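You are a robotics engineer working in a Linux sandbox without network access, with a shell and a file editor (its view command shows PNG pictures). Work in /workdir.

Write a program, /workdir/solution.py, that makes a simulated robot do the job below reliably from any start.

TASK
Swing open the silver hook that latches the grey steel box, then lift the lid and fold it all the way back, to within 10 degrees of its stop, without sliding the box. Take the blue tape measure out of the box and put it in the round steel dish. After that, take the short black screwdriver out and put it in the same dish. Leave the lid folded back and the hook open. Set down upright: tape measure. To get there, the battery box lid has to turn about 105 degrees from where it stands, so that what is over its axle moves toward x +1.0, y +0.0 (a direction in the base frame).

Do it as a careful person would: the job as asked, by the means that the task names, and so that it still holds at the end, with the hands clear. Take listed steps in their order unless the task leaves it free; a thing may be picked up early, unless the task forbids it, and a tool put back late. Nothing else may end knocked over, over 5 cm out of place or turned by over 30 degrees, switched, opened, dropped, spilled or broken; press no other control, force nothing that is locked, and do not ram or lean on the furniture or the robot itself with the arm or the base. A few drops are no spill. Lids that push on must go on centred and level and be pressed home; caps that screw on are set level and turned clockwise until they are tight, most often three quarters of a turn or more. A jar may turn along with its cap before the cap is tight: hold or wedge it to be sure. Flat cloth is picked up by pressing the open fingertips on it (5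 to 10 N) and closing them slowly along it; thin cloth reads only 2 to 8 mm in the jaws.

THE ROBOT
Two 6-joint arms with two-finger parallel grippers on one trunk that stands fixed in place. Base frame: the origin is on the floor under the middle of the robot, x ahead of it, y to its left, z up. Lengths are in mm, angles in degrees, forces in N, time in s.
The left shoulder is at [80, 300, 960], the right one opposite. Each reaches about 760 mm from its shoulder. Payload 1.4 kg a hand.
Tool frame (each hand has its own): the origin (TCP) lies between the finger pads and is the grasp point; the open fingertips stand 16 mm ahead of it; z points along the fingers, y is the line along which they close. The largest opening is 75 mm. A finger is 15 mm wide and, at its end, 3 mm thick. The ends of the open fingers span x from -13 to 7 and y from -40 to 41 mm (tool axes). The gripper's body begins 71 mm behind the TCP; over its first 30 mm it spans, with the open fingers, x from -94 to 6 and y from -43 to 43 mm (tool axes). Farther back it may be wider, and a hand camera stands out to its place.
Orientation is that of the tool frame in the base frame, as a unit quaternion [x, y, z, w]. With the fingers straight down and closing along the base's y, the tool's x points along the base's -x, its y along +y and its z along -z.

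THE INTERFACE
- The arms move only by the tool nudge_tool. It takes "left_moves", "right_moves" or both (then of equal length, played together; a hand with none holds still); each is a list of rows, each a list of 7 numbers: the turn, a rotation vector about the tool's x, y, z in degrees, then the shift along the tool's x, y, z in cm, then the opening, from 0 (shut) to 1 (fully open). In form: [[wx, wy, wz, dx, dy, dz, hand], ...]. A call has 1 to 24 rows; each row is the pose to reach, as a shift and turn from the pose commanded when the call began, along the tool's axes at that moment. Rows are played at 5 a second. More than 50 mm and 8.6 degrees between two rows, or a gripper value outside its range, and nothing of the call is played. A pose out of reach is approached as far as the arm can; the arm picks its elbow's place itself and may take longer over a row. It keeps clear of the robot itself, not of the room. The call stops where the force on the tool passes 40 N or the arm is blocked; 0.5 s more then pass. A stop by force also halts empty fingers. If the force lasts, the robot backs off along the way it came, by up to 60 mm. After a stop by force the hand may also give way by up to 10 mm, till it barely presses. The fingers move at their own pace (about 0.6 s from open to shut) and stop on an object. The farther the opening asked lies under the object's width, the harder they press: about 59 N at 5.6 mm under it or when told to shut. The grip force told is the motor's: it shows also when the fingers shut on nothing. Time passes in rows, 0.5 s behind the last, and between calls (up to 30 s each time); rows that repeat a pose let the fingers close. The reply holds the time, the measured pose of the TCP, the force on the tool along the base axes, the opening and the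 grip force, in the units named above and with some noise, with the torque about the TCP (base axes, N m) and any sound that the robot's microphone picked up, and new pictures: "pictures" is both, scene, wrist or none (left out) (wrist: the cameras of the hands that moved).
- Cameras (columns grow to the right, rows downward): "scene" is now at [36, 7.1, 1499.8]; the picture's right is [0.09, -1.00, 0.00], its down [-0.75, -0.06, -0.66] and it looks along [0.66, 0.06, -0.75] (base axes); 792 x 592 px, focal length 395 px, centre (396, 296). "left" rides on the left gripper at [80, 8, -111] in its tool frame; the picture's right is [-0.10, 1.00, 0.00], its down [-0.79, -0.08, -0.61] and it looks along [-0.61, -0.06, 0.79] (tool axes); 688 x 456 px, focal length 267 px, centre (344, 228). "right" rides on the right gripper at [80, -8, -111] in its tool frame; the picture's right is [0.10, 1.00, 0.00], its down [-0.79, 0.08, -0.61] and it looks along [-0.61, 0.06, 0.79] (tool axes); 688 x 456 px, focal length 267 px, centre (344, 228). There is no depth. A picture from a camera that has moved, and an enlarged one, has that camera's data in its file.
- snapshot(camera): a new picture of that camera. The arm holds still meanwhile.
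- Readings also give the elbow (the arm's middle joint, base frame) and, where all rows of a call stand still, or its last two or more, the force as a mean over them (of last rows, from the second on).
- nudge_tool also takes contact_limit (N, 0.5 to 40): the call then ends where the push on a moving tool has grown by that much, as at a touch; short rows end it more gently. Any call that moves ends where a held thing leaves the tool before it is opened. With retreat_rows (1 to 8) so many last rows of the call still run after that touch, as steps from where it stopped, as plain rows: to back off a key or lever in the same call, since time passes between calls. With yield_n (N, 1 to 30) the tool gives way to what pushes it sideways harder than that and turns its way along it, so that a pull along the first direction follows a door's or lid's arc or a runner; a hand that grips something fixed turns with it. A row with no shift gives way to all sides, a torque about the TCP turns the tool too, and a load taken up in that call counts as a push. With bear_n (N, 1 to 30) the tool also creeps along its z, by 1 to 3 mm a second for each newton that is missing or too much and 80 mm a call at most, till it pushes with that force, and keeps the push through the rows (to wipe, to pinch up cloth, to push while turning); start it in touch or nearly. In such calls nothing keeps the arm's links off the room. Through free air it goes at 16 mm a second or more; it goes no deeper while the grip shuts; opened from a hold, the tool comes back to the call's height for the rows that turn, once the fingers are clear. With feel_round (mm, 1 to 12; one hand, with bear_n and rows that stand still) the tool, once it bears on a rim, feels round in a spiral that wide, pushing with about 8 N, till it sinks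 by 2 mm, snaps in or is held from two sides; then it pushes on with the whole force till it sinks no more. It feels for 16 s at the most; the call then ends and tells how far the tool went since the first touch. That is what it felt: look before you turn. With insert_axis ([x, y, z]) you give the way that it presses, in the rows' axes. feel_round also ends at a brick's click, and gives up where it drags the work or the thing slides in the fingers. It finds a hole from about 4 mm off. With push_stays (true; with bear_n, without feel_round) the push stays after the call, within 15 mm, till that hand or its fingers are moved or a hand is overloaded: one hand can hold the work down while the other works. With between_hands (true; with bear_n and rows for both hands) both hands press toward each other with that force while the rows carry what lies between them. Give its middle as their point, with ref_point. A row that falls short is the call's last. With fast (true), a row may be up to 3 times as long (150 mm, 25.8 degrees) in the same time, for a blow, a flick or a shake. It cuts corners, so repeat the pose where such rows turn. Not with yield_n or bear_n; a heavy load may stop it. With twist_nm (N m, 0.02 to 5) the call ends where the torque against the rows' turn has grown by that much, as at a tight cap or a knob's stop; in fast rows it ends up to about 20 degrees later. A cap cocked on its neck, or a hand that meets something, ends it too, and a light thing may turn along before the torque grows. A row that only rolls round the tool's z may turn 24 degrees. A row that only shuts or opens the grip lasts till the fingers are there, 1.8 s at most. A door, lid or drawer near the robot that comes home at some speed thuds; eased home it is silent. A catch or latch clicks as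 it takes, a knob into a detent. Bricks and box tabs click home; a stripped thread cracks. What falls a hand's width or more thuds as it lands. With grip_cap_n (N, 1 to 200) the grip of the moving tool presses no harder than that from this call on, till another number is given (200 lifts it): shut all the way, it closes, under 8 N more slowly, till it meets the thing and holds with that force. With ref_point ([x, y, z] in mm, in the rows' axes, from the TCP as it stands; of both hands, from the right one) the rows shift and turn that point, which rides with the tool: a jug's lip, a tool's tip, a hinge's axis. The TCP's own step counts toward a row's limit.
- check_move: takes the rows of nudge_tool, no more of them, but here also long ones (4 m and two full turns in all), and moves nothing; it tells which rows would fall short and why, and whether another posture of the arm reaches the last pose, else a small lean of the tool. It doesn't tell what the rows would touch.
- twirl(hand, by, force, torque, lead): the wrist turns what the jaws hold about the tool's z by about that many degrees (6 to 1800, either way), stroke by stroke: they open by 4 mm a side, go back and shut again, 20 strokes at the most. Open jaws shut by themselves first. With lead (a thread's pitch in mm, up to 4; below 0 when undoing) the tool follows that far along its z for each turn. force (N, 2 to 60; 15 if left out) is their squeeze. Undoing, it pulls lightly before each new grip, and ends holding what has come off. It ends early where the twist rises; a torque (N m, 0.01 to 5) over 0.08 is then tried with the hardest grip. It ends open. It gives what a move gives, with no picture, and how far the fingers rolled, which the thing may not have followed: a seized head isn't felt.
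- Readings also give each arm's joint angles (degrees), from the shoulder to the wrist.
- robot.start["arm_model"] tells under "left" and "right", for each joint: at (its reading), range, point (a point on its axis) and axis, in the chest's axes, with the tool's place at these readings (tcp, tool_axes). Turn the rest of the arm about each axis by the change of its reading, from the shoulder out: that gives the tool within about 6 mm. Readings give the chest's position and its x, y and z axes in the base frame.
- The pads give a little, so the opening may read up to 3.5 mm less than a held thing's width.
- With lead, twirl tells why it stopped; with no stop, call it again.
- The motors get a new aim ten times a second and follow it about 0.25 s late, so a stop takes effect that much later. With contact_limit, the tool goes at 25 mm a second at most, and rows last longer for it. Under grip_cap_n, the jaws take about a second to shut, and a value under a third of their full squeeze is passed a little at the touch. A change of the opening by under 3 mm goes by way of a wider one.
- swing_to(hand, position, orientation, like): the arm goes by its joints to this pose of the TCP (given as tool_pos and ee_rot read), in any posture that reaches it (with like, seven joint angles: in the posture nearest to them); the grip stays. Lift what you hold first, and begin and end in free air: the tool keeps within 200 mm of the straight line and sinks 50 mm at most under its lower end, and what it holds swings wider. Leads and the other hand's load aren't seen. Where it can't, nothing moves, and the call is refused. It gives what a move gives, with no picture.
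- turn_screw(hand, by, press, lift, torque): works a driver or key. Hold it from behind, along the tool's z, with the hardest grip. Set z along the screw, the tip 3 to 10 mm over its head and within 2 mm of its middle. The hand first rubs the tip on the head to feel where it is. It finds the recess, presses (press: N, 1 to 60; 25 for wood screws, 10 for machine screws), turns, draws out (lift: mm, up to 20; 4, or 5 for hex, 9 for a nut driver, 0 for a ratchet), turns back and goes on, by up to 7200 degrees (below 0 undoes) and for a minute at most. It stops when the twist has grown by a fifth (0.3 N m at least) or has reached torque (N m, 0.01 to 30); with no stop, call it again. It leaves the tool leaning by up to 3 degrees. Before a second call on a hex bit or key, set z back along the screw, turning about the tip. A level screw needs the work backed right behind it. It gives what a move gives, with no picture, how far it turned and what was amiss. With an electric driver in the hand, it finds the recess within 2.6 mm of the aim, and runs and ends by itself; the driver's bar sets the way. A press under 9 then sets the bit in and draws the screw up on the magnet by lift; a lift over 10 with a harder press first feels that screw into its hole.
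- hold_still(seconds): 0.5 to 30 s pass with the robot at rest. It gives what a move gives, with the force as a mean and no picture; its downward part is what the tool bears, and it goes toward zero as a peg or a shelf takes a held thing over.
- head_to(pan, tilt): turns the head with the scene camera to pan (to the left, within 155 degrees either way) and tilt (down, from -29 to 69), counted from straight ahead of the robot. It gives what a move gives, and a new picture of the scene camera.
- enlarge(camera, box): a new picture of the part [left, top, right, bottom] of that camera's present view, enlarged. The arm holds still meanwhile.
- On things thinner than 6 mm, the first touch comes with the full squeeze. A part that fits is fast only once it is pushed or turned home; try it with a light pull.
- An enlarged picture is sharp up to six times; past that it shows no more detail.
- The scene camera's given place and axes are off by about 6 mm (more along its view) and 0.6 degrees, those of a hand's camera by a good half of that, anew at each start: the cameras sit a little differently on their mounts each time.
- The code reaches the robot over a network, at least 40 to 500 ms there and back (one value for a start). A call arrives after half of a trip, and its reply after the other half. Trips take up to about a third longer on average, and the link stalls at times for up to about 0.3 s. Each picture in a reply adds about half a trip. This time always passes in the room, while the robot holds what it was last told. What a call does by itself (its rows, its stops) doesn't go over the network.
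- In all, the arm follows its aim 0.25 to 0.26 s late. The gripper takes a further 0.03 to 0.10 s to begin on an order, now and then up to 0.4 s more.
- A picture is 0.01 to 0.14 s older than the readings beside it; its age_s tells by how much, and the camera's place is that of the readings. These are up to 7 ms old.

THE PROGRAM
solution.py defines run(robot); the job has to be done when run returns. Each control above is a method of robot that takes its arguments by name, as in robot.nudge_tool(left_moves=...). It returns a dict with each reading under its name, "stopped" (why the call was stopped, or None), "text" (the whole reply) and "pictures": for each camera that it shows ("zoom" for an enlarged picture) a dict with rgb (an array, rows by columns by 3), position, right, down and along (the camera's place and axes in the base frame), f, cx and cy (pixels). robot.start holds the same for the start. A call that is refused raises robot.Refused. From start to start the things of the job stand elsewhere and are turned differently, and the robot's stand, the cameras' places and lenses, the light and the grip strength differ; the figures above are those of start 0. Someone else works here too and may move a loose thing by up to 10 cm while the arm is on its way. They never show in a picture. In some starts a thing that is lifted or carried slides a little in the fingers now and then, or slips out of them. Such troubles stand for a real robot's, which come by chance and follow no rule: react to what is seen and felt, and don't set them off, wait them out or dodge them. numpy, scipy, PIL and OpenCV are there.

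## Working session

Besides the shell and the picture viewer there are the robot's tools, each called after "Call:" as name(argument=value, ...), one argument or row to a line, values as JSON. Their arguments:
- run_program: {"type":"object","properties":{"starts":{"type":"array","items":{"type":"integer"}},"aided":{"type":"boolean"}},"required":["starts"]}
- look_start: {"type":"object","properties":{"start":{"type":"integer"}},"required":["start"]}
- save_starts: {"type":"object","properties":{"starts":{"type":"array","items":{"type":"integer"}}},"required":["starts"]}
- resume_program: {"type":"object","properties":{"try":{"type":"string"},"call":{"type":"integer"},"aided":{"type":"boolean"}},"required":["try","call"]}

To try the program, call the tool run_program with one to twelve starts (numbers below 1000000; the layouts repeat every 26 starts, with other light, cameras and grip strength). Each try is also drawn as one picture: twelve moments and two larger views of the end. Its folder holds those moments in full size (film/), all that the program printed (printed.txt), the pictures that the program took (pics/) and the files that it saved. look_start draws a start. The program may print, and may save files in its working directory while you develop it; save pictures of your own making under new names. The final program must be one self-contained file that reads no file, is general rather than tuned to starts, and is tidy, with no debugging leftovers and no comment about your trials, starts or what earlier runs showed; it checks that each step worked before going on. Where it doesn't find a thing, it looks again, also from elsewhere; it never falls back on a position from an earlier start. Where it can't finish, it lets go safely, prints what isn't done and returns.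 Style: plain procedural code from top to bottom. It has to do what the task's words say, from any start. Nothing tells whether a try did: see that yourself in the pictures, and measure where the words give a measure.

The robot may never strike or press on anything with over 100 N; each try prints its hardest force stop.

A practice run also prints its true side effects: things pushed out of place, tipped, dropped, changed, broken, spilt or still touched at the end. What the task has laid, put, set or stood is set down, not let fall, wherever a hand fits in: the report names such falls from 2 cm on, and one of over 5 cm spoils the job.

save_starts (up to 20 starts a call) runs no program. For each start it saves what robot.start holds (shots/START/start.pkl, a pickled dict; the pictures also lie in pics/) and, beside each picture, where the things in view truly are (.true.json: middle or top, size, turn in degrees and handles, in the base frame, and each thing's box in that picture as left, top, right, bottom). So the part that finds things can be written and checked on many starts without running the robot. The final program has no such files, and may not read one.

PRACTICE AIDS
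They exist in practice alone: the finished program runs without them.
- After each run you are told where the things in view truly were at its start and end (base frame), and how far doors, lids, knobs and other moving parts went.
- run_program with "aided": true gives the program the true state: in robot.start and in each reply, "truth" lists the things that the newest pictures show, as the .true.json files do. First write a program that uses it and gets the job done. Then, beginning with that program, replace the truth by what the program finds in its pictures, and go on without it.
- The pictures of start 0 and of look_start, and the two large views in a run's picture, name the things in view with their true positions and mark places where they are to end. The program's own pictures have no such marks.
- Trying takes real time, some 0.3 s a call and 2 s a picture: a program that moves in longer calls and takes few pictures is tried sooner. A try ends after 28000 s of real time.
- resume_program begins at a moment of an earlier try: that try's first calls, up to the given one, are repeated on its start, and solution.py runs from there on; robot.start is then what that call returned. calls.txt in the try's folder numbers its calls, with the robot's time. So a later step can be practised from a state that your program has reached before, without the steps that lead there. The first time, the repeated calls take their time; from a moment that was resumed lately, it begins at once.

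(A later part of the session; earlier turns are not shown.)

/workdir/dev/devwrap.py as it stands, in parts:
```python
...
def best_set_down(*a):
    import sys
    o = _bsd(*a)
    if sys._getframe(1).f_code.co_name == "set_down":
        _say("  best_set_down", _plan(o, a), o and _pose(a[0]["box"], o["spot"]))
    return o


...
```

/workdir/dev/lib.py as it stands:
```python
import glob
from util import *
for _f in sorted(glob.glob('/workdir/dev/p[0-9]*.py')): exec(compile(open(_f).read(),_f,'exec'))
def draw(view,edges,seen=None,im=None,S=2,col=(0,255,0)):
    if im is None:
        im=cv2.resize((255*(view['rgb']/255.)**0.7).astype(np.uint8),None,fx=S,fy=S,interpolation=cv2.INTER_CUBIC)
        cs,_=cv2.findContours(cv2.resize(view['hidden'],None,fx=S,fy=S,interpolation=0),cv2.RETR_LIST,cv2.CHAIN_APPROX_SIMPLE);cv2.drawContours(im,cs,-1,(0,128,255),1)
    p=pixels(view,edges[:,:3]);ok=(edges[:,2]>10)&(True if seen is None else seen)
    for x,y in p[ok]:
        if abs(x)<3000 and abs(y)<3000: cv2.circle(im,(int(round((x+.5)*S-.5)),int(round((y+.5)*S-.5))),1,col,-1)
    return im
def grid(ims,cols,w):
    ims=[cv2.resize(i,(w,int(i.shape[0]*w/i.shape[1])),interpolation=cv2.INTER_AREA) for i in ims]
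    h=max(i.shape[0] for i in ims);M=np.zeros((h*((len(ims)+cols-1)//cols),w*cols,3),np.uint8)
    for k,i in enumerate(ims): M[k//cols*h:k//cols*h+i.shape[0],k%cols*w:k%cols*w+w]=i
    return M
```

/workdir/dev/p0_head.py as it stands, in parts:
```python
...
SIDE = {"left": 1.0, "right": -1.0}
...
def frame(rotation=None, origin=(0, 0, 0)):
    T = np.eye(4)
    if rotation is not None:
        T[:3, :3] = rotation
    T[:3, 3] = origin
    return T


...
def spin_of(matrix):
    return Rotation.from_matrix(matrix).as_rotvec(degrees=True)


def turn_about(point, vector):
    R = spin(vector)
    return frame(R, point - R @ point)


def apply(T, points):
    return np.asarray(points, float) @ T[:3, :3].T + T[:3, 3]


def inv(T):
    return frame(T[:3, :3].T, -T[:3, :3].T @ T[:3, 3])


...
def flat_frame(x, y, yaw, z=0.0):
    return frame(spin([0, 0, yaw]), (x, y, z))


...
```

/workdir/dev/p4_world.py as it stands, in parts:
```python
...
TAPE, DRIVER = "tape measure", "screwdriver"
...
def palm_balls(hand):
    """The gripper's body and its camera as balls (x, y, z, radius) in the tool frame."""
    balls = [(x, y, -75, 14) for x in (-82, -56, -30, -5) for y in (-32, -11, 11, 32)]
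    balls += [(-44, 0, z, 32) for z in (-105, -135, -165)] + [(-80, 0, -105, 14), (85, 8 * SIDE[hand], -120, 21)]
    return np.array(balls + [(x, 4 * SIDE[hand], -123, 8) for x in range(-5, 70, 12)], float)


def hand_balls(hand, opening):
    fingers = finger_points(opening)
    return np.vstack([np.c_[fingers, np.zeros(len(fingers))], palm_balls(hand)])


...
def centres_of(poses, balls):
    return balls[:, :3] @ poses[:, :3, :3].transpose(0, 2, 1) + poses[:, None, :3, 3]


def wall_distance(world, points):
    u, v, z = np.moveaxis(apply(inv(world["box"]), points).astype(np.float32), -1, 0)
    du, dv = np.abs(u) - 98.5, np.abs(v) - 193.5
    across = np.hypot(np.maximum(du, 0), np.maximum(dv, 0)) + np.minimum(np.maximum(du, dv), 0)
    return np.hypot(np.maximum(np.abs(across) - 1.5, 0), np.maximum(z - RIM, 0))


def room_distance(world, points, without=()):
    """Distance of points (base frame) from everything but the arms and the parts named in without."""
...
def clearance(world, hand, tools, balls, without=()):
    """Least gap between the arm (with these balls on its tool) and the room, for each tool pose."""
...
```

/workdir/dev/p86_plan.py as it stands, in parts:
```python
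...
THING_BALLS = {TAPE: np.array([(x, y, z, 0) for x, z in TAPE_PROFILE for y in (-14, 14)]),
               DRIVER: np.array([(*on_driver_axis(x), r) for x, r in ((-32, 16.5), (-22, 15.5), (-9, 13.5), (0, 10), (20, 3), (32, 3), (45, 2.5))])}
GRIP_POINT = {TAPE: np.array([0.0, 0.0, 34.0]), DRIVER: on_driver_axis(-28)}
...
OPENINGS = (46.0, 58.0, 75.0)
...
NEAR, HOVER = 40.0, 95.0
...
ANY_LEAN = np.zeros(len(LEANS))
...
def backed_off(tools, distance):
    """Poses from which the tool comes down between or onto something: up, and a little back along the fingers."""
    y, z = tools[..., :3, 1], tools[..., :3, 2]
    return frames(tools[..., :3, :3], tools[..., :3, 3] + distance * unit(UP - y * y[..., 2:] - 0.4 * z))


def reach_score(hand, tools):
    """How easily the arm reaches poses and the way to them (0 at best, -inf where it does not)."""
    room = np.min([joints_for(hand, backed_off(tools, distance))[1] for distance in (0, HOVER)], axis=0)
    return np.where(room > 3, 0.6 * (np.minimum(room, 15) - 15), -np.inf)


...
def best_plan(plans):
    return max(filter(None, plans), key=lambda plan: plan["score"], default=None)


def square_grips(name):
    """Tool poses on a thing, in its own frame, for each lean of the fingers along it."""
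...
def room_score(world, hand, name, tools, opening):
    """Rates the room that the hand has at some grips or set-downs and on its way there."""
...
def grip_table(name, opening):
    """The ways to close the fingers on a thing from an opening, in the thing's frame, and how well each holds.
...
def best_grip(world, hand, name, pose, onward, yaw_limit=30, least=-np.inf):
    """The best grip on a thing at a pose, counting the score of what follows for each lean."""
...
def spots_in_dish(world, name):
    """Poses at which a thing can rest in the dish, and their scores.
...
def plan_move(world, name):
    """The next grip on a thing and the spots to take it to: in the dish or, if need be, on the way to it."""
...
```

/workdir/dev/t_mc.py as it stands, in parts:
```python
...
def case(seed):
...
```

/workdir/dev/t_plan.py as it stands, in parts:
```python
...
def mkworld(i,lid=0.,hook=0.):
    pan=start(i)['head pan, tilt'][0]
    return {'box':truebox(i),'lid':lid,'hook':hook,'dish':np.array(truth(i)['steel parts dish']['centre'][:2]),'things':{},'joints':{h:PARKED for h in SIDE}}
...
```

```bash
cd /workdir/dev; cat p1_arm.py | head -60; grep -n "TAPE_PROFILE =\|DRIVER_PROFILE =\|def on_driver_axis" -A3 p55_things.py; cat t_plan.py | head -30; cat mc1.txt | awk '{print $1,$4}' | sort | uniq -c
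```

```text
# ---------------------------------------------------------------- the arms' kinematics and shape

BASE_Y, BASE_X, SHOULDER_R, SHOULDER_Z = 300.0, 60.0, 20.0, 960.0
UPPER_ARM, FOREARM, FOREARM_BEND, WRIST_LINK = 264.0, np.hypot(245.0, 60.0), np.arctan2(60.0, 245.0), 74.0
WRIST_IN_TOOL = np.array([-44.0, 0.0, -166.3])
JOINT_LOW = np.array([-148.0, -88.0, 2.0, -88.0, 2.0, -118.0])
JOINT_HIGH = np.array([173.0, 118.0, 175.0, 88.0, 178.0, 118.0])


def arm_chain(hand, joints):
    """Shoulder, elbow, wrist pitch joint and wrist centre, and the tool's pose, for rows of joint angles."""
    q = np.radians(np.asarray(joints, float))
    side = SIDE[hand]
    heading = -side * q[..., 0]
    zero = np.zeros_like(heading)
    out = np.stack([np.cos(heading), np.sin(heading), zero], axis=-1)
    across = np.stack([-np.sin(heading), np.cos(heading), zero], axis=-1)

    def leaning(angle):
        return np.sin(angle)[..., None] * out + np.cos(angle)[..., None] * UP

    shoulder = np.array([BASE_X, side * BASE_Y, SHOULDER_Z]) + SHOULDER_R * out
    elbow = shoulder + UPPER_ARM * leaning(q[..., 1])
    pitch_joint = elbow + FOREARM * leaning(q[..., 1] + q[..., 2] - FOREARM_BEND)
    pitch = q[..., 1] + q[..., 2] + q[..., 3]
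    wrist = pitch_joint + WRIST_LINK * leaning(pitch)
    yaw, roll = (side * (q[..., 4] - np.pi / 2))[..., None], (-side * q[..., 5])[..., None]
    z = np.cos(yaw) * leaning(pitch) + np.sin(yaw) * across
    x = leaning(pitch + np.pi / 2)
    x = np.cos(roll) * x + np.sin(roll) * np.cross(z, x)
    T = np.zeros(heading.shape + (4, 4))
    T[..., :3, :3] = np.stack([x, np.cross(z, x), z], axis=-1)
    T[..., :3, 3] = wrist - T[..., :3, :3] @ WRIST_IN_TOOL
    T[..., 3, 3] = 1
    return np.stack([shoulder, elbow, pitch_joint, wrist], axis=-2), T


def tool_at(hand, joints):
    return arm_chain(hand, joints)[1]


def joints_for(hand, T):
    """Joint angles for tool poses (elbow up), and how many degrees they keep from the nearest limit."""
    side = SIDE[hand]
    x, z = T[..., :3, 0], T[..., :3, 2]
    wrist = T[..., :3, 3] + T[..., :3, :3] @ WRIST_IN_TOOL - (BASE_X, side * BASE_Y, SHOULDER_Z)
    heading = np.arctan2(wrist[..., 1], wrist[..., 0])
    zero = np.zeros_like(heading)
    out = np.stack([np.cos(heading), np.sin(heading), zero], axis=-1)
    across = np.stack([-np.sin(heading), np.cos(heading), zero], axis=-1)
    pitch = wrap(np.arctan2((z * out).sum(axis=-1), z[..., 2]) - 2.0, 2 * np.pi) + 2.0
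    yaw = np.arcsin(np.clip((z * across).sum(axis=-1), -1, 1))
    level_x = np.cos(pitch)[..., None] * out - np.sin(pitch)[..., None] * UP
    roll = np.arctan2((x * np.cross(z, level_x)).sum(axis=-1), (x * level_x).sum(axis=-1))
    r = np.hypot(wrist[..., 0], wrist[..., 1]) - SHOULDER_R - WRIST_LINK * np.sin(pitch)
    h = wrist[..., 2] - WRIST_LINK * np.cos(pitch)
    cosine = (r * r + h * h - UPPER_ARM ** 2 - FOREARM ** 2) / (2 * UPPER_ARM * FOREARM)
    bend = np.arccos(np.clip(cosine, -1, 1))
    lift = np.arctan2(r, h) - np.arctan2(FOREARM * np.sin(bend), UPPER_ARM + FOREARM * np.cos(bend))
10:def on_driver_axis(x):
11-    """The screwdriver rests on its tapered handle, so that its tip points a little downward."""
12-    return np.array([x, 0.0, 17.0 - 0.125 * (x + 33)])
13-
--
16:TAPE_PROFILE = np.array(TAPE_HALF + [(-x, z) for x, z in TAPE_HALF[::-1]], float)
17-TAPE_DISC = circle(26, 24) + (0, 31)
18:DRIVER_PROFILE = [(-47.5, 7), (-45, 13), (-40, 17.3), (-27, 17.3), (-16, 16), (2, 13.8), (5, 9)]
19-THING_HULLS = {TAPE: np.vstack([np.insert(ring, 1, side * y, axis=1) for ring, y in ((TAPE_PROFILE, 13.8), (TAPE_DISC, 16.3)) for side in (1, -1)]),
20-               DRIVER: np.vstack([circle(r, 16) @ np.eye(3)[1:] + on_driver_axis(x) for x, r in DRIVER_PROFILE])}
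21-
from lib import *
import time
def mkworld(i,lid=0.,hook=0.):
    pan=start(i)['head pan, tilt'][0]
    return {'box':truebox(i),'lid':lid,'hook':hook,'dish':np.array(truth(i)['steel parts dish']['centre'][:2]),'things':{},'joints':{h:PARKED for h in SIDE}}
UNIQ=[0,1,3,4,5,6,8,11,15,17,19,20,21,22]
if __name__=='__main__':
  print(tool_at('left',PARKED)[:3,3],joints_for('left',tool_at('left',PARKED)))
  for i in UNIQ:
    w=mkworld(i);t=time.time()
    print(i,[(p['hand'],round(p['score']),p['option']) for p in [plan_hook(w,h) for h in SIDE] if p],'|',[(p['hand'],round(p['score']),p['option']) for p in [plan_lid(w,h) for h in SIDE] if p],'%.1f'%(time.time()-t))
      2 FAIL dish
      5 FAIL tape
     21 ok dish
     24 ok scre
     19 ok tape
```

```bash
cd /workdir/dev; sed -n 60,92p p1_arm.py; sed -n 1,16p p55_things.py; grep -c drag mc1.txt; grep drag mc1.txt | grep '^ok' | cut -c1-250; cat > t_diag.py <<'EOF'
from t_carry import *
def diag(i,name,u,v,yaw):
    w=mkworld(i,105.,70.);B=w["box"]
    w["things"]={name:B@flat_frame(u,v,yaw,764)}
    pose=w["things"][name]
    for hand in SIDE:
        for opening in OPENINGS:
            t=grip_table(name,opening);tools=pose@t["tools"]
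            ok=np.isfinite(reach_score(hand,tools));rows=np.flatnonzero(ok)
            if not len(rows): print(hand,opening,"no reach");continue
            palm=palm_balls(hand);pg=(wall_distance(w,centres_of(tools[rows],palm))-palm[:,3]).min(1)
            rows=rows[pg>-8]
            if not len(rows): print(hand,opening,"palm");continue
            balls=hand_balls(hand,opening)
            gap=np.concatenate([np.min([clearance(w,hand,backed_off(tools[r],d),balls,(name,"floor","dish")) for d in (0,NEAR,HOVER)],axis=0) for r in np.array_split(rows,len(rows)//200+1)])
            k=np.argsort(-gap)[:2]
            print(hand,opening,len(t["tools"]),ok.sum(),len(rows),(gap>2).sum(),[(round(float(gap[j]),1),t["options"][rows[j]].astype(int).tolist(),round(t["scores"][rows[j]])) for j in k])
if __name__=="__main__":
    for c in [(24,TAPE,68,-139,73),(9,TAPE,-78,-5,-90),(0,TAPE,-63,-14,-68),(2,TAPE,-64,-25,-84),(24,TAPE,-62,-123,-71),(3,TAPE,-65,-127,-85)]:
        print(c);diag(*c)
EOF
python t_diag.py
```

```text
    lift = np.arctan2(r, h) - np.arctan2(FOREARM * np.sin(bend), UPPER_ARM + FOREARM * np.cos(bend))
    elbow = bend + FOREARM_BEND
    q = np.degrees(np.stack([-side * heading, lift, elbow, pitch - lift - elbow, side * yaw + np.pi / 2, -side * roll], axis=-1))
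    room = np.minimum(q - JOINT_LOW, JOINT_HIGH - q).min(axis=-1)
    room = np.minimum(room, np.where(cosine < 1, np.degrees(bend) - 12, -12 - 100 * (cosine - 1)))
    room = np.minimum(room, 70 - np.degrees(np.abs(yaw)))
    return q, np.minimum(room, (np.hypot(wrist[..., 0], wrist[..., 1]) - 90) / 3)


# Cuts through a finger: z, its far end in x, and its thickness.
FINGER_CUTS = [(16, -9, 3), (0, -21, 5), (-13, -35, 7), (-30, -58, 15), (-38, -92, 19), (-47, -92, 22), (-68, -92, 24)]


def corners_of(low, high):
    return np.array([(x, y, z) for x in (low[0], high[0]) for y in (low[1], high[1]) for z in (low[2], high[2])], float)


def hand_pieces(opening):
    """Convex pieces of the gripper in its tool frame."""
    pieces = [corners_of((-94, -44, -90), (7, 44, -60)), corners_of((-74, -30, -200), (-14, 30, -90))]
    for side in (1, -1):
        cuts = [[(x, side * (opening / 2 + y), z) for x in (far, 7) for y in (0, thick)] for z, far, thick in FINGER_CUTS]
        pieces += [np.array(a + b, float) for a, b in zip(cuts, cuts[1:])]
    return pieces


def camera_mount(hand):
    """The nominal pose of a hand's camera in its tool frame."""
    side = SIDE[hand]
    right, along = np.array([-0.0976 * side, 0.9952, 0.0]), np.array([-0.6091, -0.0597 * side, 0.7909])
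    axes = Rotation.from_matrix(np.array([right, np.cross(along, right), along]).T).as_matrix()
    return frame(axes, (80.4, 7.9 * side, -110.7))



# ---------------------------------------------------------------- finding the dish and the loose things

def circle(radius, count):
    angles = np.arange(count) * 2 * np.pi / count
    return radius * np.c_[np.cos(angles), np.sin(angles)]


def on_driver_axis(x):
    """The screwdriver rests on its tapered handle, so that its tip points a little downward."""
    return np.array([x, 0.0, 17.0 - 0.125 * (x + 33)])


TAPE_HALF = [(33, 0), (35.5, 3), (35.8, 18), (35, 31), (33.6, 42), (30.5, 50.5), (26, 57), (19.5, 62), (11, 65), (3, 66)]
TAPE_PROFILE = np.array(TAPE_HALF + [(-x, z) for x, z in TAPE_HALF[::-1]], float)
4
ok   4 L18 scre [-66.  15. -72.] l -9 o58[0,40,6,0,0,17]->(44,-361,-30) -7 2s || drag l -11 [0, 0, 0, 60, 1, 12]->(-24,22,-41) 2s | l -29 o58[0,0,6,15,0,10]->(-110,-270,0) -24 31s | r -8 o58[0,30,0,0,0,13]->(33,-409,0) -7 11s
ok   49 L1 scre [-71.  20. -83.] r -3 o58[180,10,6,0,0,14]->(12,-450,-165) -2 1s || drag l -7 [0, 0, -12, 75, 0, 5]->(-40,19,-82) 1s | r -17 o46[180,40,-6,0,0,11]->(-8,-399,-149) -8 5s
(24, 'tape measure', 68, -139, 73)
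left 46.0 no reach
left 58.0 1590 54 1 0 [(-0.7, [0, 30, -24, -15, 1, 16], -22)]
left 75.0 3814 272 75 0 [(0.3, [180, 63, -18, 60, 1, 9], -32), (0.0, [0, -30, -30, 30, 0, 9], -34)]
right 46.0 262 79 16 0 [(-0.3, [0, 30, -12, 0, 2, 16], -14), (-8.8, [0, 20, -12, 0, 2, 15], -14)]
right 58.0 1590 502 138 0 [(0.0, [0, 0, -18, 15, 1, 13], -16), (0.0, [0, 0, -18, 15, 2, 13], -18)]
right 75.0 3814 1199 350 0 [(0.6, [0, -30, 0, 90, 2, 13], -18), (0.6, [180, -30, 0, -90, 2, 13], -18)]
(9, 'tape measure', -78, -5, -90)
left 46.0 262 150 51 0 [(-1.1, [0, 10, -6, 0, 2, 14], -9), (-1.4, [180, 0, -6, 0, 2, 13], -8)]
left 58.0 1590 757 147 0 [(-0.3, [180, 0, 18, 0, 2, 13], -11), (-0.9, [180, 0, 0, -15, 2, 13], -6)]
left 75.0 3814 1654 343 2 [(8.0, [180, 0, 0, -90, 2, 13], -17), (8.0, [0, 0, 0, 90, 2, 13], -17)]
right 46.0 262 13 2 0 [(-12.6, [180, 63, 0, 0, 2, 9], -9), (-21.0, [180, 63, 0, 0, 1, 9], -8)]
right 58.0 1590 96 4 0 [(-1.4, [180, 63, 30, -30, 2, 9], -38), (-6.1, [180, 63, 24, -30, 2, 9], -31)]
right 75.0 3814 239 34 0 [(0.1, [180, 63, 24, -45, 2, 9], -30), (0.0, [180, 63, 6, -60, 2, 9], -28)]
(0, 'tape measure', -63, -14, -68)
left 46.0 262 134 14 0 [(-3.5, [0, 20, -6, 0, 2, 15], -9), (-3.7, [180, 0, -6, 0, 2, 13], -8)]
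left 58.0 1590 675 89 0 [(0.0, [0, 63, 30, 30, 2, 9], -38), (-1.4, [180, 10, 0, -15, 2, 14], -7)]
left 75.0 3814 1530 246 0 [(1.1, [0, 0, 0, 90, 2, 13], -17), (1.1, [180, 0, 0, -90, 2, 13], -17)]
right 46.0 no reach
right 58.0 palm
right 75.0 3814 125 9 0 [(0.0, [0, 63, 0, 90, 1, 9], -21), (0.0, [0, 63, 0, 90, 2, 9], -19)]
(2, 'tape measure', -64, -25, -84)
left 46.0 262 147 33 0 [(-3.4, [0, 0, 0, 0, 2, 13], -5), (-3.9, [0, 10, 0, 0, 2, 14], -6)]
left 58.0 1590 712 95 0 [(-0.7, [0, 0, 0, 15, 2, 13], -6), (-0.9, [0, 0, 0, 0, 2, 13], -3)]
left 75.0 3814 1589 228 2 [(5.5, [0, 10, 0, 90, 2, 14], -17), (5.5, [180, 10, 0, -90, 2, 14], -17)]
right 46.0 palm
right 58.0 1590 80 1 0 [(-7.8, [180, 63, 30, -30, 2, 9], -38)]
right 75.0 3814 228 8 0 [(-0.1, [180, 63, 18, -60, 1, 9], -32), (-3.4, [180, 63, 12, -60, 2, 9], -30)]
(24, 'tape measure', -62, -123, -71)
left 46.0 262 77 4 0 [(-4.8, [180, 0, 6, 0, 2, 13], -8), (-4.8, [0, 20, 6, 0, 2, 15], -9)]
left 58.0 1590 512 40 0 [(0.0, [0, 63, 30, 30, 2, 9], -38), (0.0, [0, 63, 24, 30, 2, 9], -31)]
left 75.0 3814 1227 119 0 [(0.0, [0, 63, 6, 60, 2, 9], -28), (0.0, [0, 63, -6, 75, 2, 9], -25)]
right 46.0 262 85 32 1 [(2.2, [180, 40, -12, 0, 2, 17], -14), (0.9, [180, 30, -12, 0, 2, 16], -14)]
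right 58.0 1590 536 172 0 [(0.8, [180, 40, -24, 0, 2, 17], -20), (0.5, [180, 30, -24, 0, 1, 16], -18)]
right 75.0 3814 1325 363 2 [(4.9, [0, 0, 0, 90, 2, 13], -17), (4.9, [180, 0, 0, -90, 2, 13], -17)]
(3, 'tape measure', -65, -127, -85)
left 46.0 262 24 5 0 [(-6.2, [0, 57, 6, 0, 2, 12], -11), (-6.2, [0, 57, 6, 0, 1, 12], -9)]
left 58.0 1590 162 9 0 [(-6.2, [0, 57, 6, 0, 2, 12], -7), (-6.2, [0, 57, 6, 0, 1, 12], -5)]
left 75.0 3814 411 31 0 [(0.0, [0, 57, 0, 90, 2, 12], -20), (0.0, [0, 63, 0, 90, 2, 9], -19)]
right 46.0 262 77 8 0 [(-3.9, [0, 10, 6, 0, 2, 14], -9), (-4.8, [0, 0, 6, 0, 2, 13], -8)]
right 58.0 1590 526 53 0 [(-3.4, [0, 10, 6, 15, 2, 14], -8), (-3.7, [180, 10, 12, 0, 2, 14], -7)]
right 75.0 3814 1257 131 0 [(0.0, [0, 63, 24, 45, 1, 9], -31), (0.0, [0, 63, 24, 45, 2, 9], -30)]
```

```bash
cd /workdir/dev; pkill -f t_mc.py; cat > t_carry.py <<'EOF'
from t_plan import *
import sys
def sim(w,name,log):
    for k in range(5):
        t=time.time()
        try: p=plan_move(w,name)
        except GiveUp as e: log.append("GIVEUP");return False
        if p is None: log.append("NONE %.0fs"%(time.time()-t));return False
        if "moves" in p:
            pt=apply(w["things"][name],GRIP_POINT[name])
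            w["things"][name]=p["moves"][-1]@turn_about(pt,(0,0,p["yaw"]*(abs(p["yaw"])<=45)))@w["things"][name]
            S=inv(w["box"])@w["things"][name]
            log.append("drag %s %.0f %s->(%d,%d,%d) %.0fs"%(p["hand"][0],p["score"],str(p["option"].astype(int).tolist()).replace(" ",""),S[0,3],S[1,3],spin_of(S[:3,:3])[2],time.time()-t));continue
        way=best_set_down(w,p["hand"],name,p["held"],p["rests"] or spots_in_dish(w,name))
        if way is None: log.append("no way");return False
        w["things"][name]=way["spot"];S=inv(w["box"])@way["spot"]
        log.append("%s %.0f o%d%s->(%d,%d,%d) %.0f %.0fs"%(p["hand"][0],p["score"],p["opening"],str(p["option"].astype(int).tolist()).replace(" ",""),S[0,3],S[1,3],spin_of(S[:3,:3])[2],way["score"],time.time()-t))
        if p["rests"] is None: return True
if __name__=="__main__":
  for i in map(int,sys.argv[1:]):
    w=mkworld(i,105.,70.)
    w["things"]={TAPE:w["box"]@flat_frame(-11,-50,-90,764),DRIVER:w["box"]@flat_frame(-10,60,-90,764)}
    for name in (TAPE,DRIVER):
        log=[];sim(w,name,log);print("L%d"%i,name[:4]," | ".join(log),flush=True)
EOF
cat > t_drag.py <<'EOF'
from t_carry import *
def dbg(i,name,u,v,yaw):
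    w=mkworld(i,105.,70.);B=w["box"]
    w["things"]={name:B@flat_frame(u,v,yaw,764)};world=w
    pose=w["things"][name]
    plan = best_plan([best_grip(world, hand, name, pose, ANY_LEAN, yaw_limit=90) for hand in SIDE])
    if plan is None: print("no grip");return
    print(plan["hand"],plan["option"],plan["score"])
    hand, point, balls = plan["hand"], apply(pose, GRIP_POINT[name]), THING_BALLS[name]
    for du in (15,30,45,60):
        shift = world["box"][:3, :3] @ (du, 0, 0);M=frame(None,shift)[None]
        print(du,reach_score(hand,M@plan["tool"]),room_score(w,hand,name,M@plan["tool"],plan["opening"]),[(p and round(p["score"])) for p in [best_grip(w,o,name,M[0]@pose,ANY_LEAN,least=-10) for o in SIDE]])
for c in [(9,TAPE,-78,-5,-90),(0,TAPE,-63,-14,-68),(2,TAPE,-64,-25,-84),(24,TAPE,-62,-123,-71),(3,TAPE,-65,-127,-85)]:
    print(c);dbg(*c)
EOF
python t_drag.py; python t_mc.py x 24 30 45
```

```text
(9, 'tape measure', -78, -5, -90)
left [ 0.  0.  0. 90.  2. 13.] -26.549895416541517
15 [-7.03] [-0.] [None, None]
30 [-inf] [-0.] [-20, None]
45 [-inf] [-0.] [-3, None]
60 [-inf] [-2.7] [-1, None]
(0, 'tape measure', -63, -14, -68)
no grip
(2, 'tape measure', -64, -25, -84)
left [ 0.   10.    0.   90.    2.   14.71] -25.954409965186493
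15 [0.] [-0.] [-21, None]
30 [0.] [-0.] [-4, None]
45 [-1.62] [-0.] [-1, None]
60 [-inf] [-0.22] [-1, None]
(24, 'tape measure', -62, -123, -71)
right [180.    40.   -12.     0.     2.    17.03] -28.03332738286866
15 [0.] [-13.6] [None, -11]
30 [0.] [-13.6] [None, -6]
45 [0.] [-13.6] [-15, -3]
60 [0.] [-13.6] [-10, -1]
(3, 'tape measure', -65, -127, -85)
no grip
FAIL 24 L9 tape [-78.  -5. -90.] NONE 2s
FAIL 30 L2 tape [-64. -25. -84.] NONE 1s
FAIL 45 L24 tape [ -62. -123.  -71.] NONE 1s
```

```bash
cd /workdir/dev; cat > t_drag.py <<'EOF'
from t_mc import *
def dbg(seed):
    i,w,what,l,P=case(seed);name=what;w["things"][name]=P;world=w;pose=P
    plan = best_plan([best_grip(world, hand, name, pose, ANY_LEAN, yaw_limit=90) for hand in SIDE])
    print(seed,l,[p and p["option"] for p in [best_grip(world, hand, name, pose, ANY_LEAN) for hand in SIDE]])
    if plan is None: print("no grip");return
    print(plan["hand"],plan["option"],plan["score"])
    hand, point, balls = plan["hand"], apply(pose, GRIP_POINT[name]), THING_BALLS[name]
    for du in (15,30,45,60):
        shift = world["box"][:3, :3] @ (du, 0, 0);M=frame(None,shift)[None]
        print(du,(room_distance(world, centres_of(M @ pose, balls), (name, "floor")) - balls[:, 3]).min(axis=1),reach_score(hand,M@plan["tool"]),room_score(w,hand,name,M@plan["tool"],plan["opening"]),[(p and round(p["score"])) for p in [best_grip(w,o,name,M[0]@pose,ANY_LEAN,least=-10) for o in SIDE]])
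for s in (30,45): dbg(s)
EOF
python t_drag.py
```

```text
30 [-64. -25. -84.] [None, None]
left [180.   0.   0. -90.   2.  13.] -24.254102978915963
15 [25.92] [-inf] [-0.] [-22, None]
30 [10.93] [-inf] [-0.] [-4, None]
45 [0.53] [-inf] [-1.56] [-1, None]
60 [9.36] [-inf] [-5.54] [-1, None]
45 [ -62. -123.  -71.] [None, None]
right [ 0.  0.  0. 90.  2. 13.] -32.240094092160305
15 [25.33] [-inf] [-5.76] [None, -11]
30 [30.17] [-inf] [-5.76] [None, -6]
45 [30.17] [-inf] [-5.76] [-16, -3]
60 [30.17] [-inf] [-inf] [-9, -1]
```

```bash
cd /workdir/dev; cat > t_d2.py <<'EOF'
from t_mc import *
def dbg(seed):
    i,w,what,l,P=case(seed);print(seed,i,l,w["dish"])
    poses,sc=spots_in_dish(w,TAPE)
    tp={h:np.array([max([-99]+[(lambda r:r["score"] if r else -99)(best_set_down(w,h,TAPE,inv(g),(poses[k:k+1],np.zeros(1)))) for g in square_grips(TAPE)[[3,5,7,9,14,16,18,20]]]) for k in range(0,48)]) for h in ("right",)}
    for k in range(0,48,1):
        if tp["right"][k]<-40: continue
        w["things"][TAPE]=poses[k];t=time.time()
        sp=spots_in_dish(w,DRIVER)
        r={h:[(lambda r:round(r["score"]) if r else None)(best_set_down(w,h,DRIVER,inv(g),sp)) for g in square_grips(DRIVER)[[3,5,7,9,14,16,18,20]]] for h in ("right",)}
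        if k%2==0 or 1: print(k,round(sc[k]),round(tp["right"][k]),r["right"],"%.1f"%(time.time()-t))
for s in (2,29): dbg(s)
EOF
python t_d2.py | awk 'NR%3==1'
```

```text
2 21 [  11. -292.] [716.51  21.42]
6 -1 -8 [None, None, None, None, None, None, None, None] 3.8
12 -8 -10 [None, None, None, None, None, None, None, None] 4.2
18 -2 -8 [None, None, None, None, None, None, None, None] 3.8
31 -1 -8 [None, None, None, None, None, None, None, None] 3.3
37 -8 -10 [None, None, None, None, None, None, None, None] 3.8
43 -2 -8 [None, None, None, None, None, None, None, None] 3.7
```

```bash
cd /workdir/dev; cat > t_d2.py <<'EOF'
from t_mc import *
def dbg(seed):
    i,w,what,l,P=case(seed);print(seed,i,l,w["dish"])
    for name in (TAPE,DRIVER):
        sp=spots_in_dish(w,name);t=time.time();best=None
        for h in SIDE:
            r=[best_set_down(w,h,name,inv(g),sp) for g in square_grips(name)]
            print(name,h,[x and round(x["score"]) for x in r],"%.0fs"%(time.time()-t));best=best_plan([best,*r])
        if best: w["things"][name]=best["spot"]
for s in (2,29): dbg(s)
EOF
timeout 400 python t_d2.py
```

```text
2 21 [  11. -292.] [716.51  21.42]
tape measure left [None, None, None, None, None, None, None, None, None, None, None, None, None, None, None, None, None, None, None, None, None, None] 0s
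tape measure right [None, None, None, None, None, None, None, None, None, None, -9, None, None, None, None, None, None, None, None, None, None, -9] 1s
screwdriver left [None, None, None, None, None, None, None, None, None, None, None, None, None, None, None, None, None, None, None, None, None, None] 4s
screwdriver right [None, None, None, None, None, None, None, None, None, None, None, None, None, None, None, None, None, None, None, None, None, None] 6s
29 24 [ -77. -483.] [ 176.7  -294.11]
tape measure left [None, None, None, None, None, -29, -21, -17, -10, -6, -8, None, None, None, None, None, -29, -21, -17, -10, -6, -8] 1s
tape measure right [-3, -1, -5, -9, -17, -17, -21, -28, -36, None, None, -3, -1, -5, -9, -17, -17, -21, -28, -36, None, None] 2s
screwdriver left [None, None, None, None, None, None, None, None, None, None, None, None, None, None, None, None, None, None, None, None, None, None] 8s
screwdriver right [None, None, None, None, None, None, None, None, None, None, None, None, None, None, None, None, None, None, None, None, None, None] 19s
```

```bash
cd /workdir/dev; cat ed.py; cat p7_look.py | sed -n 1,146p | grep -n "^def " ; sed -n '/^def see_load/,/^def locate_hand/p;/^def see_again/,/^def hook_angle/p' p7_look.py; sed -n 22,140p p55_things.py
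```

```text
def sub(f,a,b,n=1):
    s=open(f).read();assert s.count(a)>=1 and (n==0 or s.count(a)==n),(f,a[:60],s.count(a));open(f,"w").write(s.replace(a,b))
def cut(f,a,b,new):
    """replace from the start of a up to (not including) b; b=None: to the end"""
    s=open(f).read();i=s.index(a);j=len(s) if b is None else s.index(b,i+1);open(f,"w").write(s[:i]+new+s[j:])
4:def head_view(rig, box=None):
15:def face(rig, point):
26:def frame_round(view, points):
35:def view_of(rig, low, high):
41:def see_load(rig, hand, view):
57:def hand_view(rig, hand):
73:def calibrate_camera(rig, hand, picture):
82:def locate_hand(rig, hand, doubt=1.0):
105:def locate_dish(rig, hand, view, box_seen):
125:def see_again(world, view, name):
133:def hook_angle(world, view):
def see_load(rig, hand, view):
    """Notes how a held thing sits in the fingers, where it has slid in them."""
    (name, held), tool = rig["held"][hand], true_pose(rig, hand)
    point, down = apply(held, GRIP_POINT[name]), unit(-tool[2, :3] * (1, 0, 1))
    guesses = [(0, 0), (12, 0), (24, 0), (36, 0), (48, 0)] + [(0, 25), (0, -25), (12, 25), (12, -25)] * (name == DRIVER)
    fits = []
    for slide, turn in guesses:
        start = tool @ frame(spin((0, turn, 0)), point + slide * down)
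        pose, sure = fit_thing(rig["world"], view, name, lambda x: start @ frame(spin(x[:3]), x[3:]) @ shifted(held, -point), [2, 6, 2, 4, 0.7, 4])
        fits.append((sure + 0.15 * (slide == turn == 0), inv(tool) @ pose))
    sure, now = max(fits, key=lambda fit: fit[0])
    slid, turned = apply(now, GRIP_POINT[name]) - point, norm(spin_of(now[:3, :3] @ held[:3, :3].T))
    if sure > 0.7 and (slid @ down > 5 or norm(slid) > 9 or turned > 16):
        rig["held"][hand] = name, now


def hand_view(rig, hand):
    """A new picture from a hand, with the gripper and its load marked and the camera at its best known pose."""
    view = make_view(rig["robot"].snapshot(camera=hand)["pictures"][hand])
    rig["read"][hand] = view["pose"] @ inv(camera_mount(hand))
    tool = true_pose(rig, hand)
    view["pose"] = tool @ rig["mount"][hand]
    pieces = [apply(tool, piece) for piece in hand_pieces(rig["width"][hand])]
    if rig["held"][hand]:
        hide(view, pieces, 1)
        see_load(rig, hand, view)
        name, held = rig["held"][hand]
        pieces += [apply(tool @ held, corners_of(*block)) for block in THING_BLOCKS[name]]
    hide(view, pieces, 3)
    return view


def calibrate_camera(rig, hand, picture):
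    """Finds how a hand's camera sits on its mount from the fingers in its picture."""
    edges = finger_edges(rig["width"][hand])
    x, share, _, _ = fit_edges(make_view(picture), lambda x, _: (moved(inv(nudged(camera_mount(hand), x)), edges), True),
                               np.zeros(6), [0.35, 0.35, 0.35, 2.8, 1.8, 2.8], search=3)
    if share > 0.4:
        rig["mount"][hand] = nudged(camera_mount(hand), x)


def locate_hand(rig, hand, doubt=1.0):
def see_again(world, view, name):
    """The pose of a thing at the place where it was, or None."""
    last = world["things"][name]
    fits = [fit_thing(world, view, name, lambda d: nudged(last, np.r_[0, 0, d[0], d[1:]]), [6 * k, 4 * k, 4 * k, 1]) for k in (0.5, 1)]
    pose, sure = max(fits, key=lambda fit: fit[1])
    return resting(world, pose) if sure > 0.64 else None


def hook_angle(world, view):

def thing_edges(name, eye, spacing=4.0):
    """Edge samples of a thing as it is seen from a point, in its own frame."""
    rays = THING_HULLS[name] - eye
    look = unit(rays.mean(axis=0))
    right = unit(np.cross(look, (0.3, 0.9, 0.1)))
    flat = rays @ np.array([right, np.cross(look, right)]).T / (rays @ look)[:, None]
    ring = THING_HULLS[name][cv2.convexHull(flat.astype(np.float32), returnPoints=False)[:, 0]]
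    steps = np.roll(ring, -1, axis=0) - ring
    lengths = norm(np.cross(steps, look))
    ends = np.cumsum(lengths)
    marks = np.arange(spacing / 2, ends[-1], spacing)
    k = np.searchsorted(ends, marks)
    parts = [np.c_[ring[k] + steps[k] * (1 - (ends[k] - marks) / lengths[k])[:, None], unit(steps[k]), np.full(len(k), STEP)]]
    if name == DRIVER:
        side = 2.5 * unit(np.cross((1, 0, 0), look))
        behind_handle = 13 * max(look[0], 0) / max(norm(look[1:]), 0.35)
        shaft = np.array([on_driver_axis(6 + behind_handle), on_driver_axis(44)])
        parts += [outline(shaft + side, STEP, spacing), outline(shaft - side, STEP, spacing)]
    elif abs(look[1]) > 0.35:
        parts.append(outline(np.insert(TAPE_DISC, 1, -15 * np.sign(look[1]), axis=1)[::int(spacing / 4)], STEP, 2 * spacing, True))
    return np.vstack(parts)


def support_height(world, places):
    """Height of what a thing rests on at some places: the box's floor, the dish's or the bench."""
    u, v = np.moveaxis((places - world["box"][:2, 3]) @ world["box"][:2, :2], -1, 0)
    height = np.where((np.abs(u) < 100) & (np.abs(v) < 195), BOX_FLOOR, TABLE)
    return height if world["dish"] is None else np.where(norm(places - world["dish"]) < DISH_RADIUS, DISH_FLOOR, height)


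def resting(world, pose):
    return frame(pose[:3, :3], (*pose[:2, 3], support_height(world, pose[:2, 3])))


def unshaded(world, eye, points, without=None):
    """Which points (base frame) are not hidden from an eye by the box, the dish's wall or a thing other than without."""
    blocks = [(world["box"] @ T, low, high) for T, low, high in box_blocks(world["lid"])]
    blocks += [(T, *block) for name, T in world["things"].items() if name != without for block in THING_BLOCKS[name]]
    seen = ~shaded(eye, points, blocks)
    if world["dish"] is not None:
        share = (DISH_RIM - points[:, 2:]) / np.maximum(eye[2] - points[:, 2:], 1)
        at_rim = points[:, :2] + (eye[:2] - points[:, :2]) * share
        seen &= (norm(points[:, :2] - world["dish"]) > 66) | (share[:, 0] < 0) | (norm(at_rim - world["dish"]) < 70)
    return seen


def without_box_edges(world, view):
    """The view with the box's own edges marked, so that they are not taken for a thing's."""
    eye, edges = view["pose"][:3, 3], moved(world["box"], box_edges(world["lid"]))
    edges = moved(inv(view["pose"]), edges[unshaded(world, eye, edges[:, :3])])
    edges = edges[edges[:, 2] > 40]
    ends = pixels(view, edges[:, None, :3] + edges[:, None, 3:6] * np.array([[-5], [5]]))
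    hidden = view["hidden"].copy()
    cv2.polylines(hidden, list(np.rint(ends).astype(np.int32)), False, 1, 2 + int(3 * view["f"] / norm(eye - apply(world["box"], (0, 0, TABLE)))))
    return dict(view, hidden=hidden)


def thing_guesses(world, view, name, middle, half):
    """Places and turns at which the picture shows an outline like a thing's, within a rectangle of the box frame."""
    eye, step = view["pose"][:3, 3], 4.0
    blur = 0.6 * step * view["f"] / norm(apply(world["box"], (*middle, TABLE)) - eye)
    channels = [cv2.GaussianBlur(view[key], (0, 0), blur) for key in ("light", "warm")]
    slopes = np.dstack([cv2.Sobel(channel, cv2.CV_32F, dx, 1 - dx, ksize=1) * blur for channel in channels for dx in (1, 0)])
    fine = combinations(*[(np.arange(12) - 5.5) * step] * 2)
    fine = np.c_[fine, 0 * fine[:, 0]] @ world["box"][:3, :3].T
    cells = combinations(*[m + 12 * step * (np.arange(n) - (n - 1) / 2) for m, n in zip(middle, np.ceil(np.divide(half, 6 * step)))])
    guesses = []
    for cell in apply(world["box"], np.c_[cells, 0 * cells[:, 0]]):
        places = cell + fine
        places[:, 2] = support_height(world, places[:, :2])
        centres = places + (0, 0, 25)
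        usable = unshaded(world, eye, centres, name) & in_sight(view, project(view, centres)) & (wall_distance(world, centres) > 13)
        if not usable.any():
            continue
        places, scores = places[usable], []
        turns = np.arange(0, 180 if name == TAPE else 360, 15)
        for turn in turns:
            pose = flat_frame(0, 0, turn)
            edges = moved(pose, thing_edges(name, apply(inv(pose), eye - places.mean(axis=0)), 8.0))
            pix = project(view, places[:, None] + edges[:, :3])
            along = unit(project(view, places[0] + edges[:, :3] + edges[:, 3:6]) - pix[0]).astype(np.float32)
            slope = sample(slopes, pix)
            across = np.hypot(*(slope[..., k] * along[:, 1] - slope[..., k + 1] * along[:, 0] for k in (0, 2)))
            lengthwise = np.hypot(*(slope[..., k] * along[:, 0] + slope[..., k + 1] * along[:, 1] for k in (0, 2)))
            scores.append(((across - lengthwise) / (across + lengthwise + 0.08) * in_sight(view, pix)).mean(axis=1))
        k, i = np.unravel_index(np.argmax(scores), (len(turns), len(places)))
        guesses.append((scores[k][i], places[i, 0], places[i, 1], turns[k]))
    return [guess[1:] for guess in sorted(guesses, reverse=True)[:4]]


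def fit_thing(world, view, name, pose_of, sigma):
    """Fits the pose pose_of(x) of a thing, with x about zero. Returns the pose and how sure the fit is (0 to 1)."""
    eye, to_camera, shape = view["pose"][:3, 3], inv(view["pose"]), {}
    view = coarser(view, 1.1 * norm(pose_of(np.zeros(len(sigma)))[:3, 3] - eye))

    def model(x, with_visibility):
        pose = pose_of(x)
        if with_visibility:
            shape["edges"] = thing_edges(name, apply(inv(pose), eye), 4.0)
        return moved(to_camera @ pose, shape["edges"]), with_visibility and unshaded(world, eye, apply(pose, shape["edges"][:, :3]), name)

    x, share, count, _ = fit_edges(view, model, np.zeros(len(sigma)), sigma)
    return pose_of(x), share * min(1.0, count / 28)


def colours_fit(world, view, name, pose):
    """Whether the picture is black with some blue where the tape measure would be, or plain black for the screwdriver."""
    inner = apply(pose, THING_HULLS[name].mean(axis=0) + 1.04 * (THING_HULLS[name] - THING_HULLS[name].mean(axis=0)))
    inner = inner[unshaded(world, view["pose"][:3, 3], inner, name)]
    mask = np.zeros_like(view["hidden"])
    if len(inner) > 2:
        cv2.fillConvexPoly(mask, cv2.convexHull(project(view, inner).astype(np.int32)), 1)
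    warm = view["warm"][mask > view["hidden"]]
    return len(warm) > 30 and (np.mean(warm < np.percentile(warm, 70) - 0.42) > 0.012) == (name == TAPE)


def find_thing(world, view, name, middle, half):
    """The pose of a thing that rests within a rectangle of the box frame, or None if the picture doesn't show it."""
```

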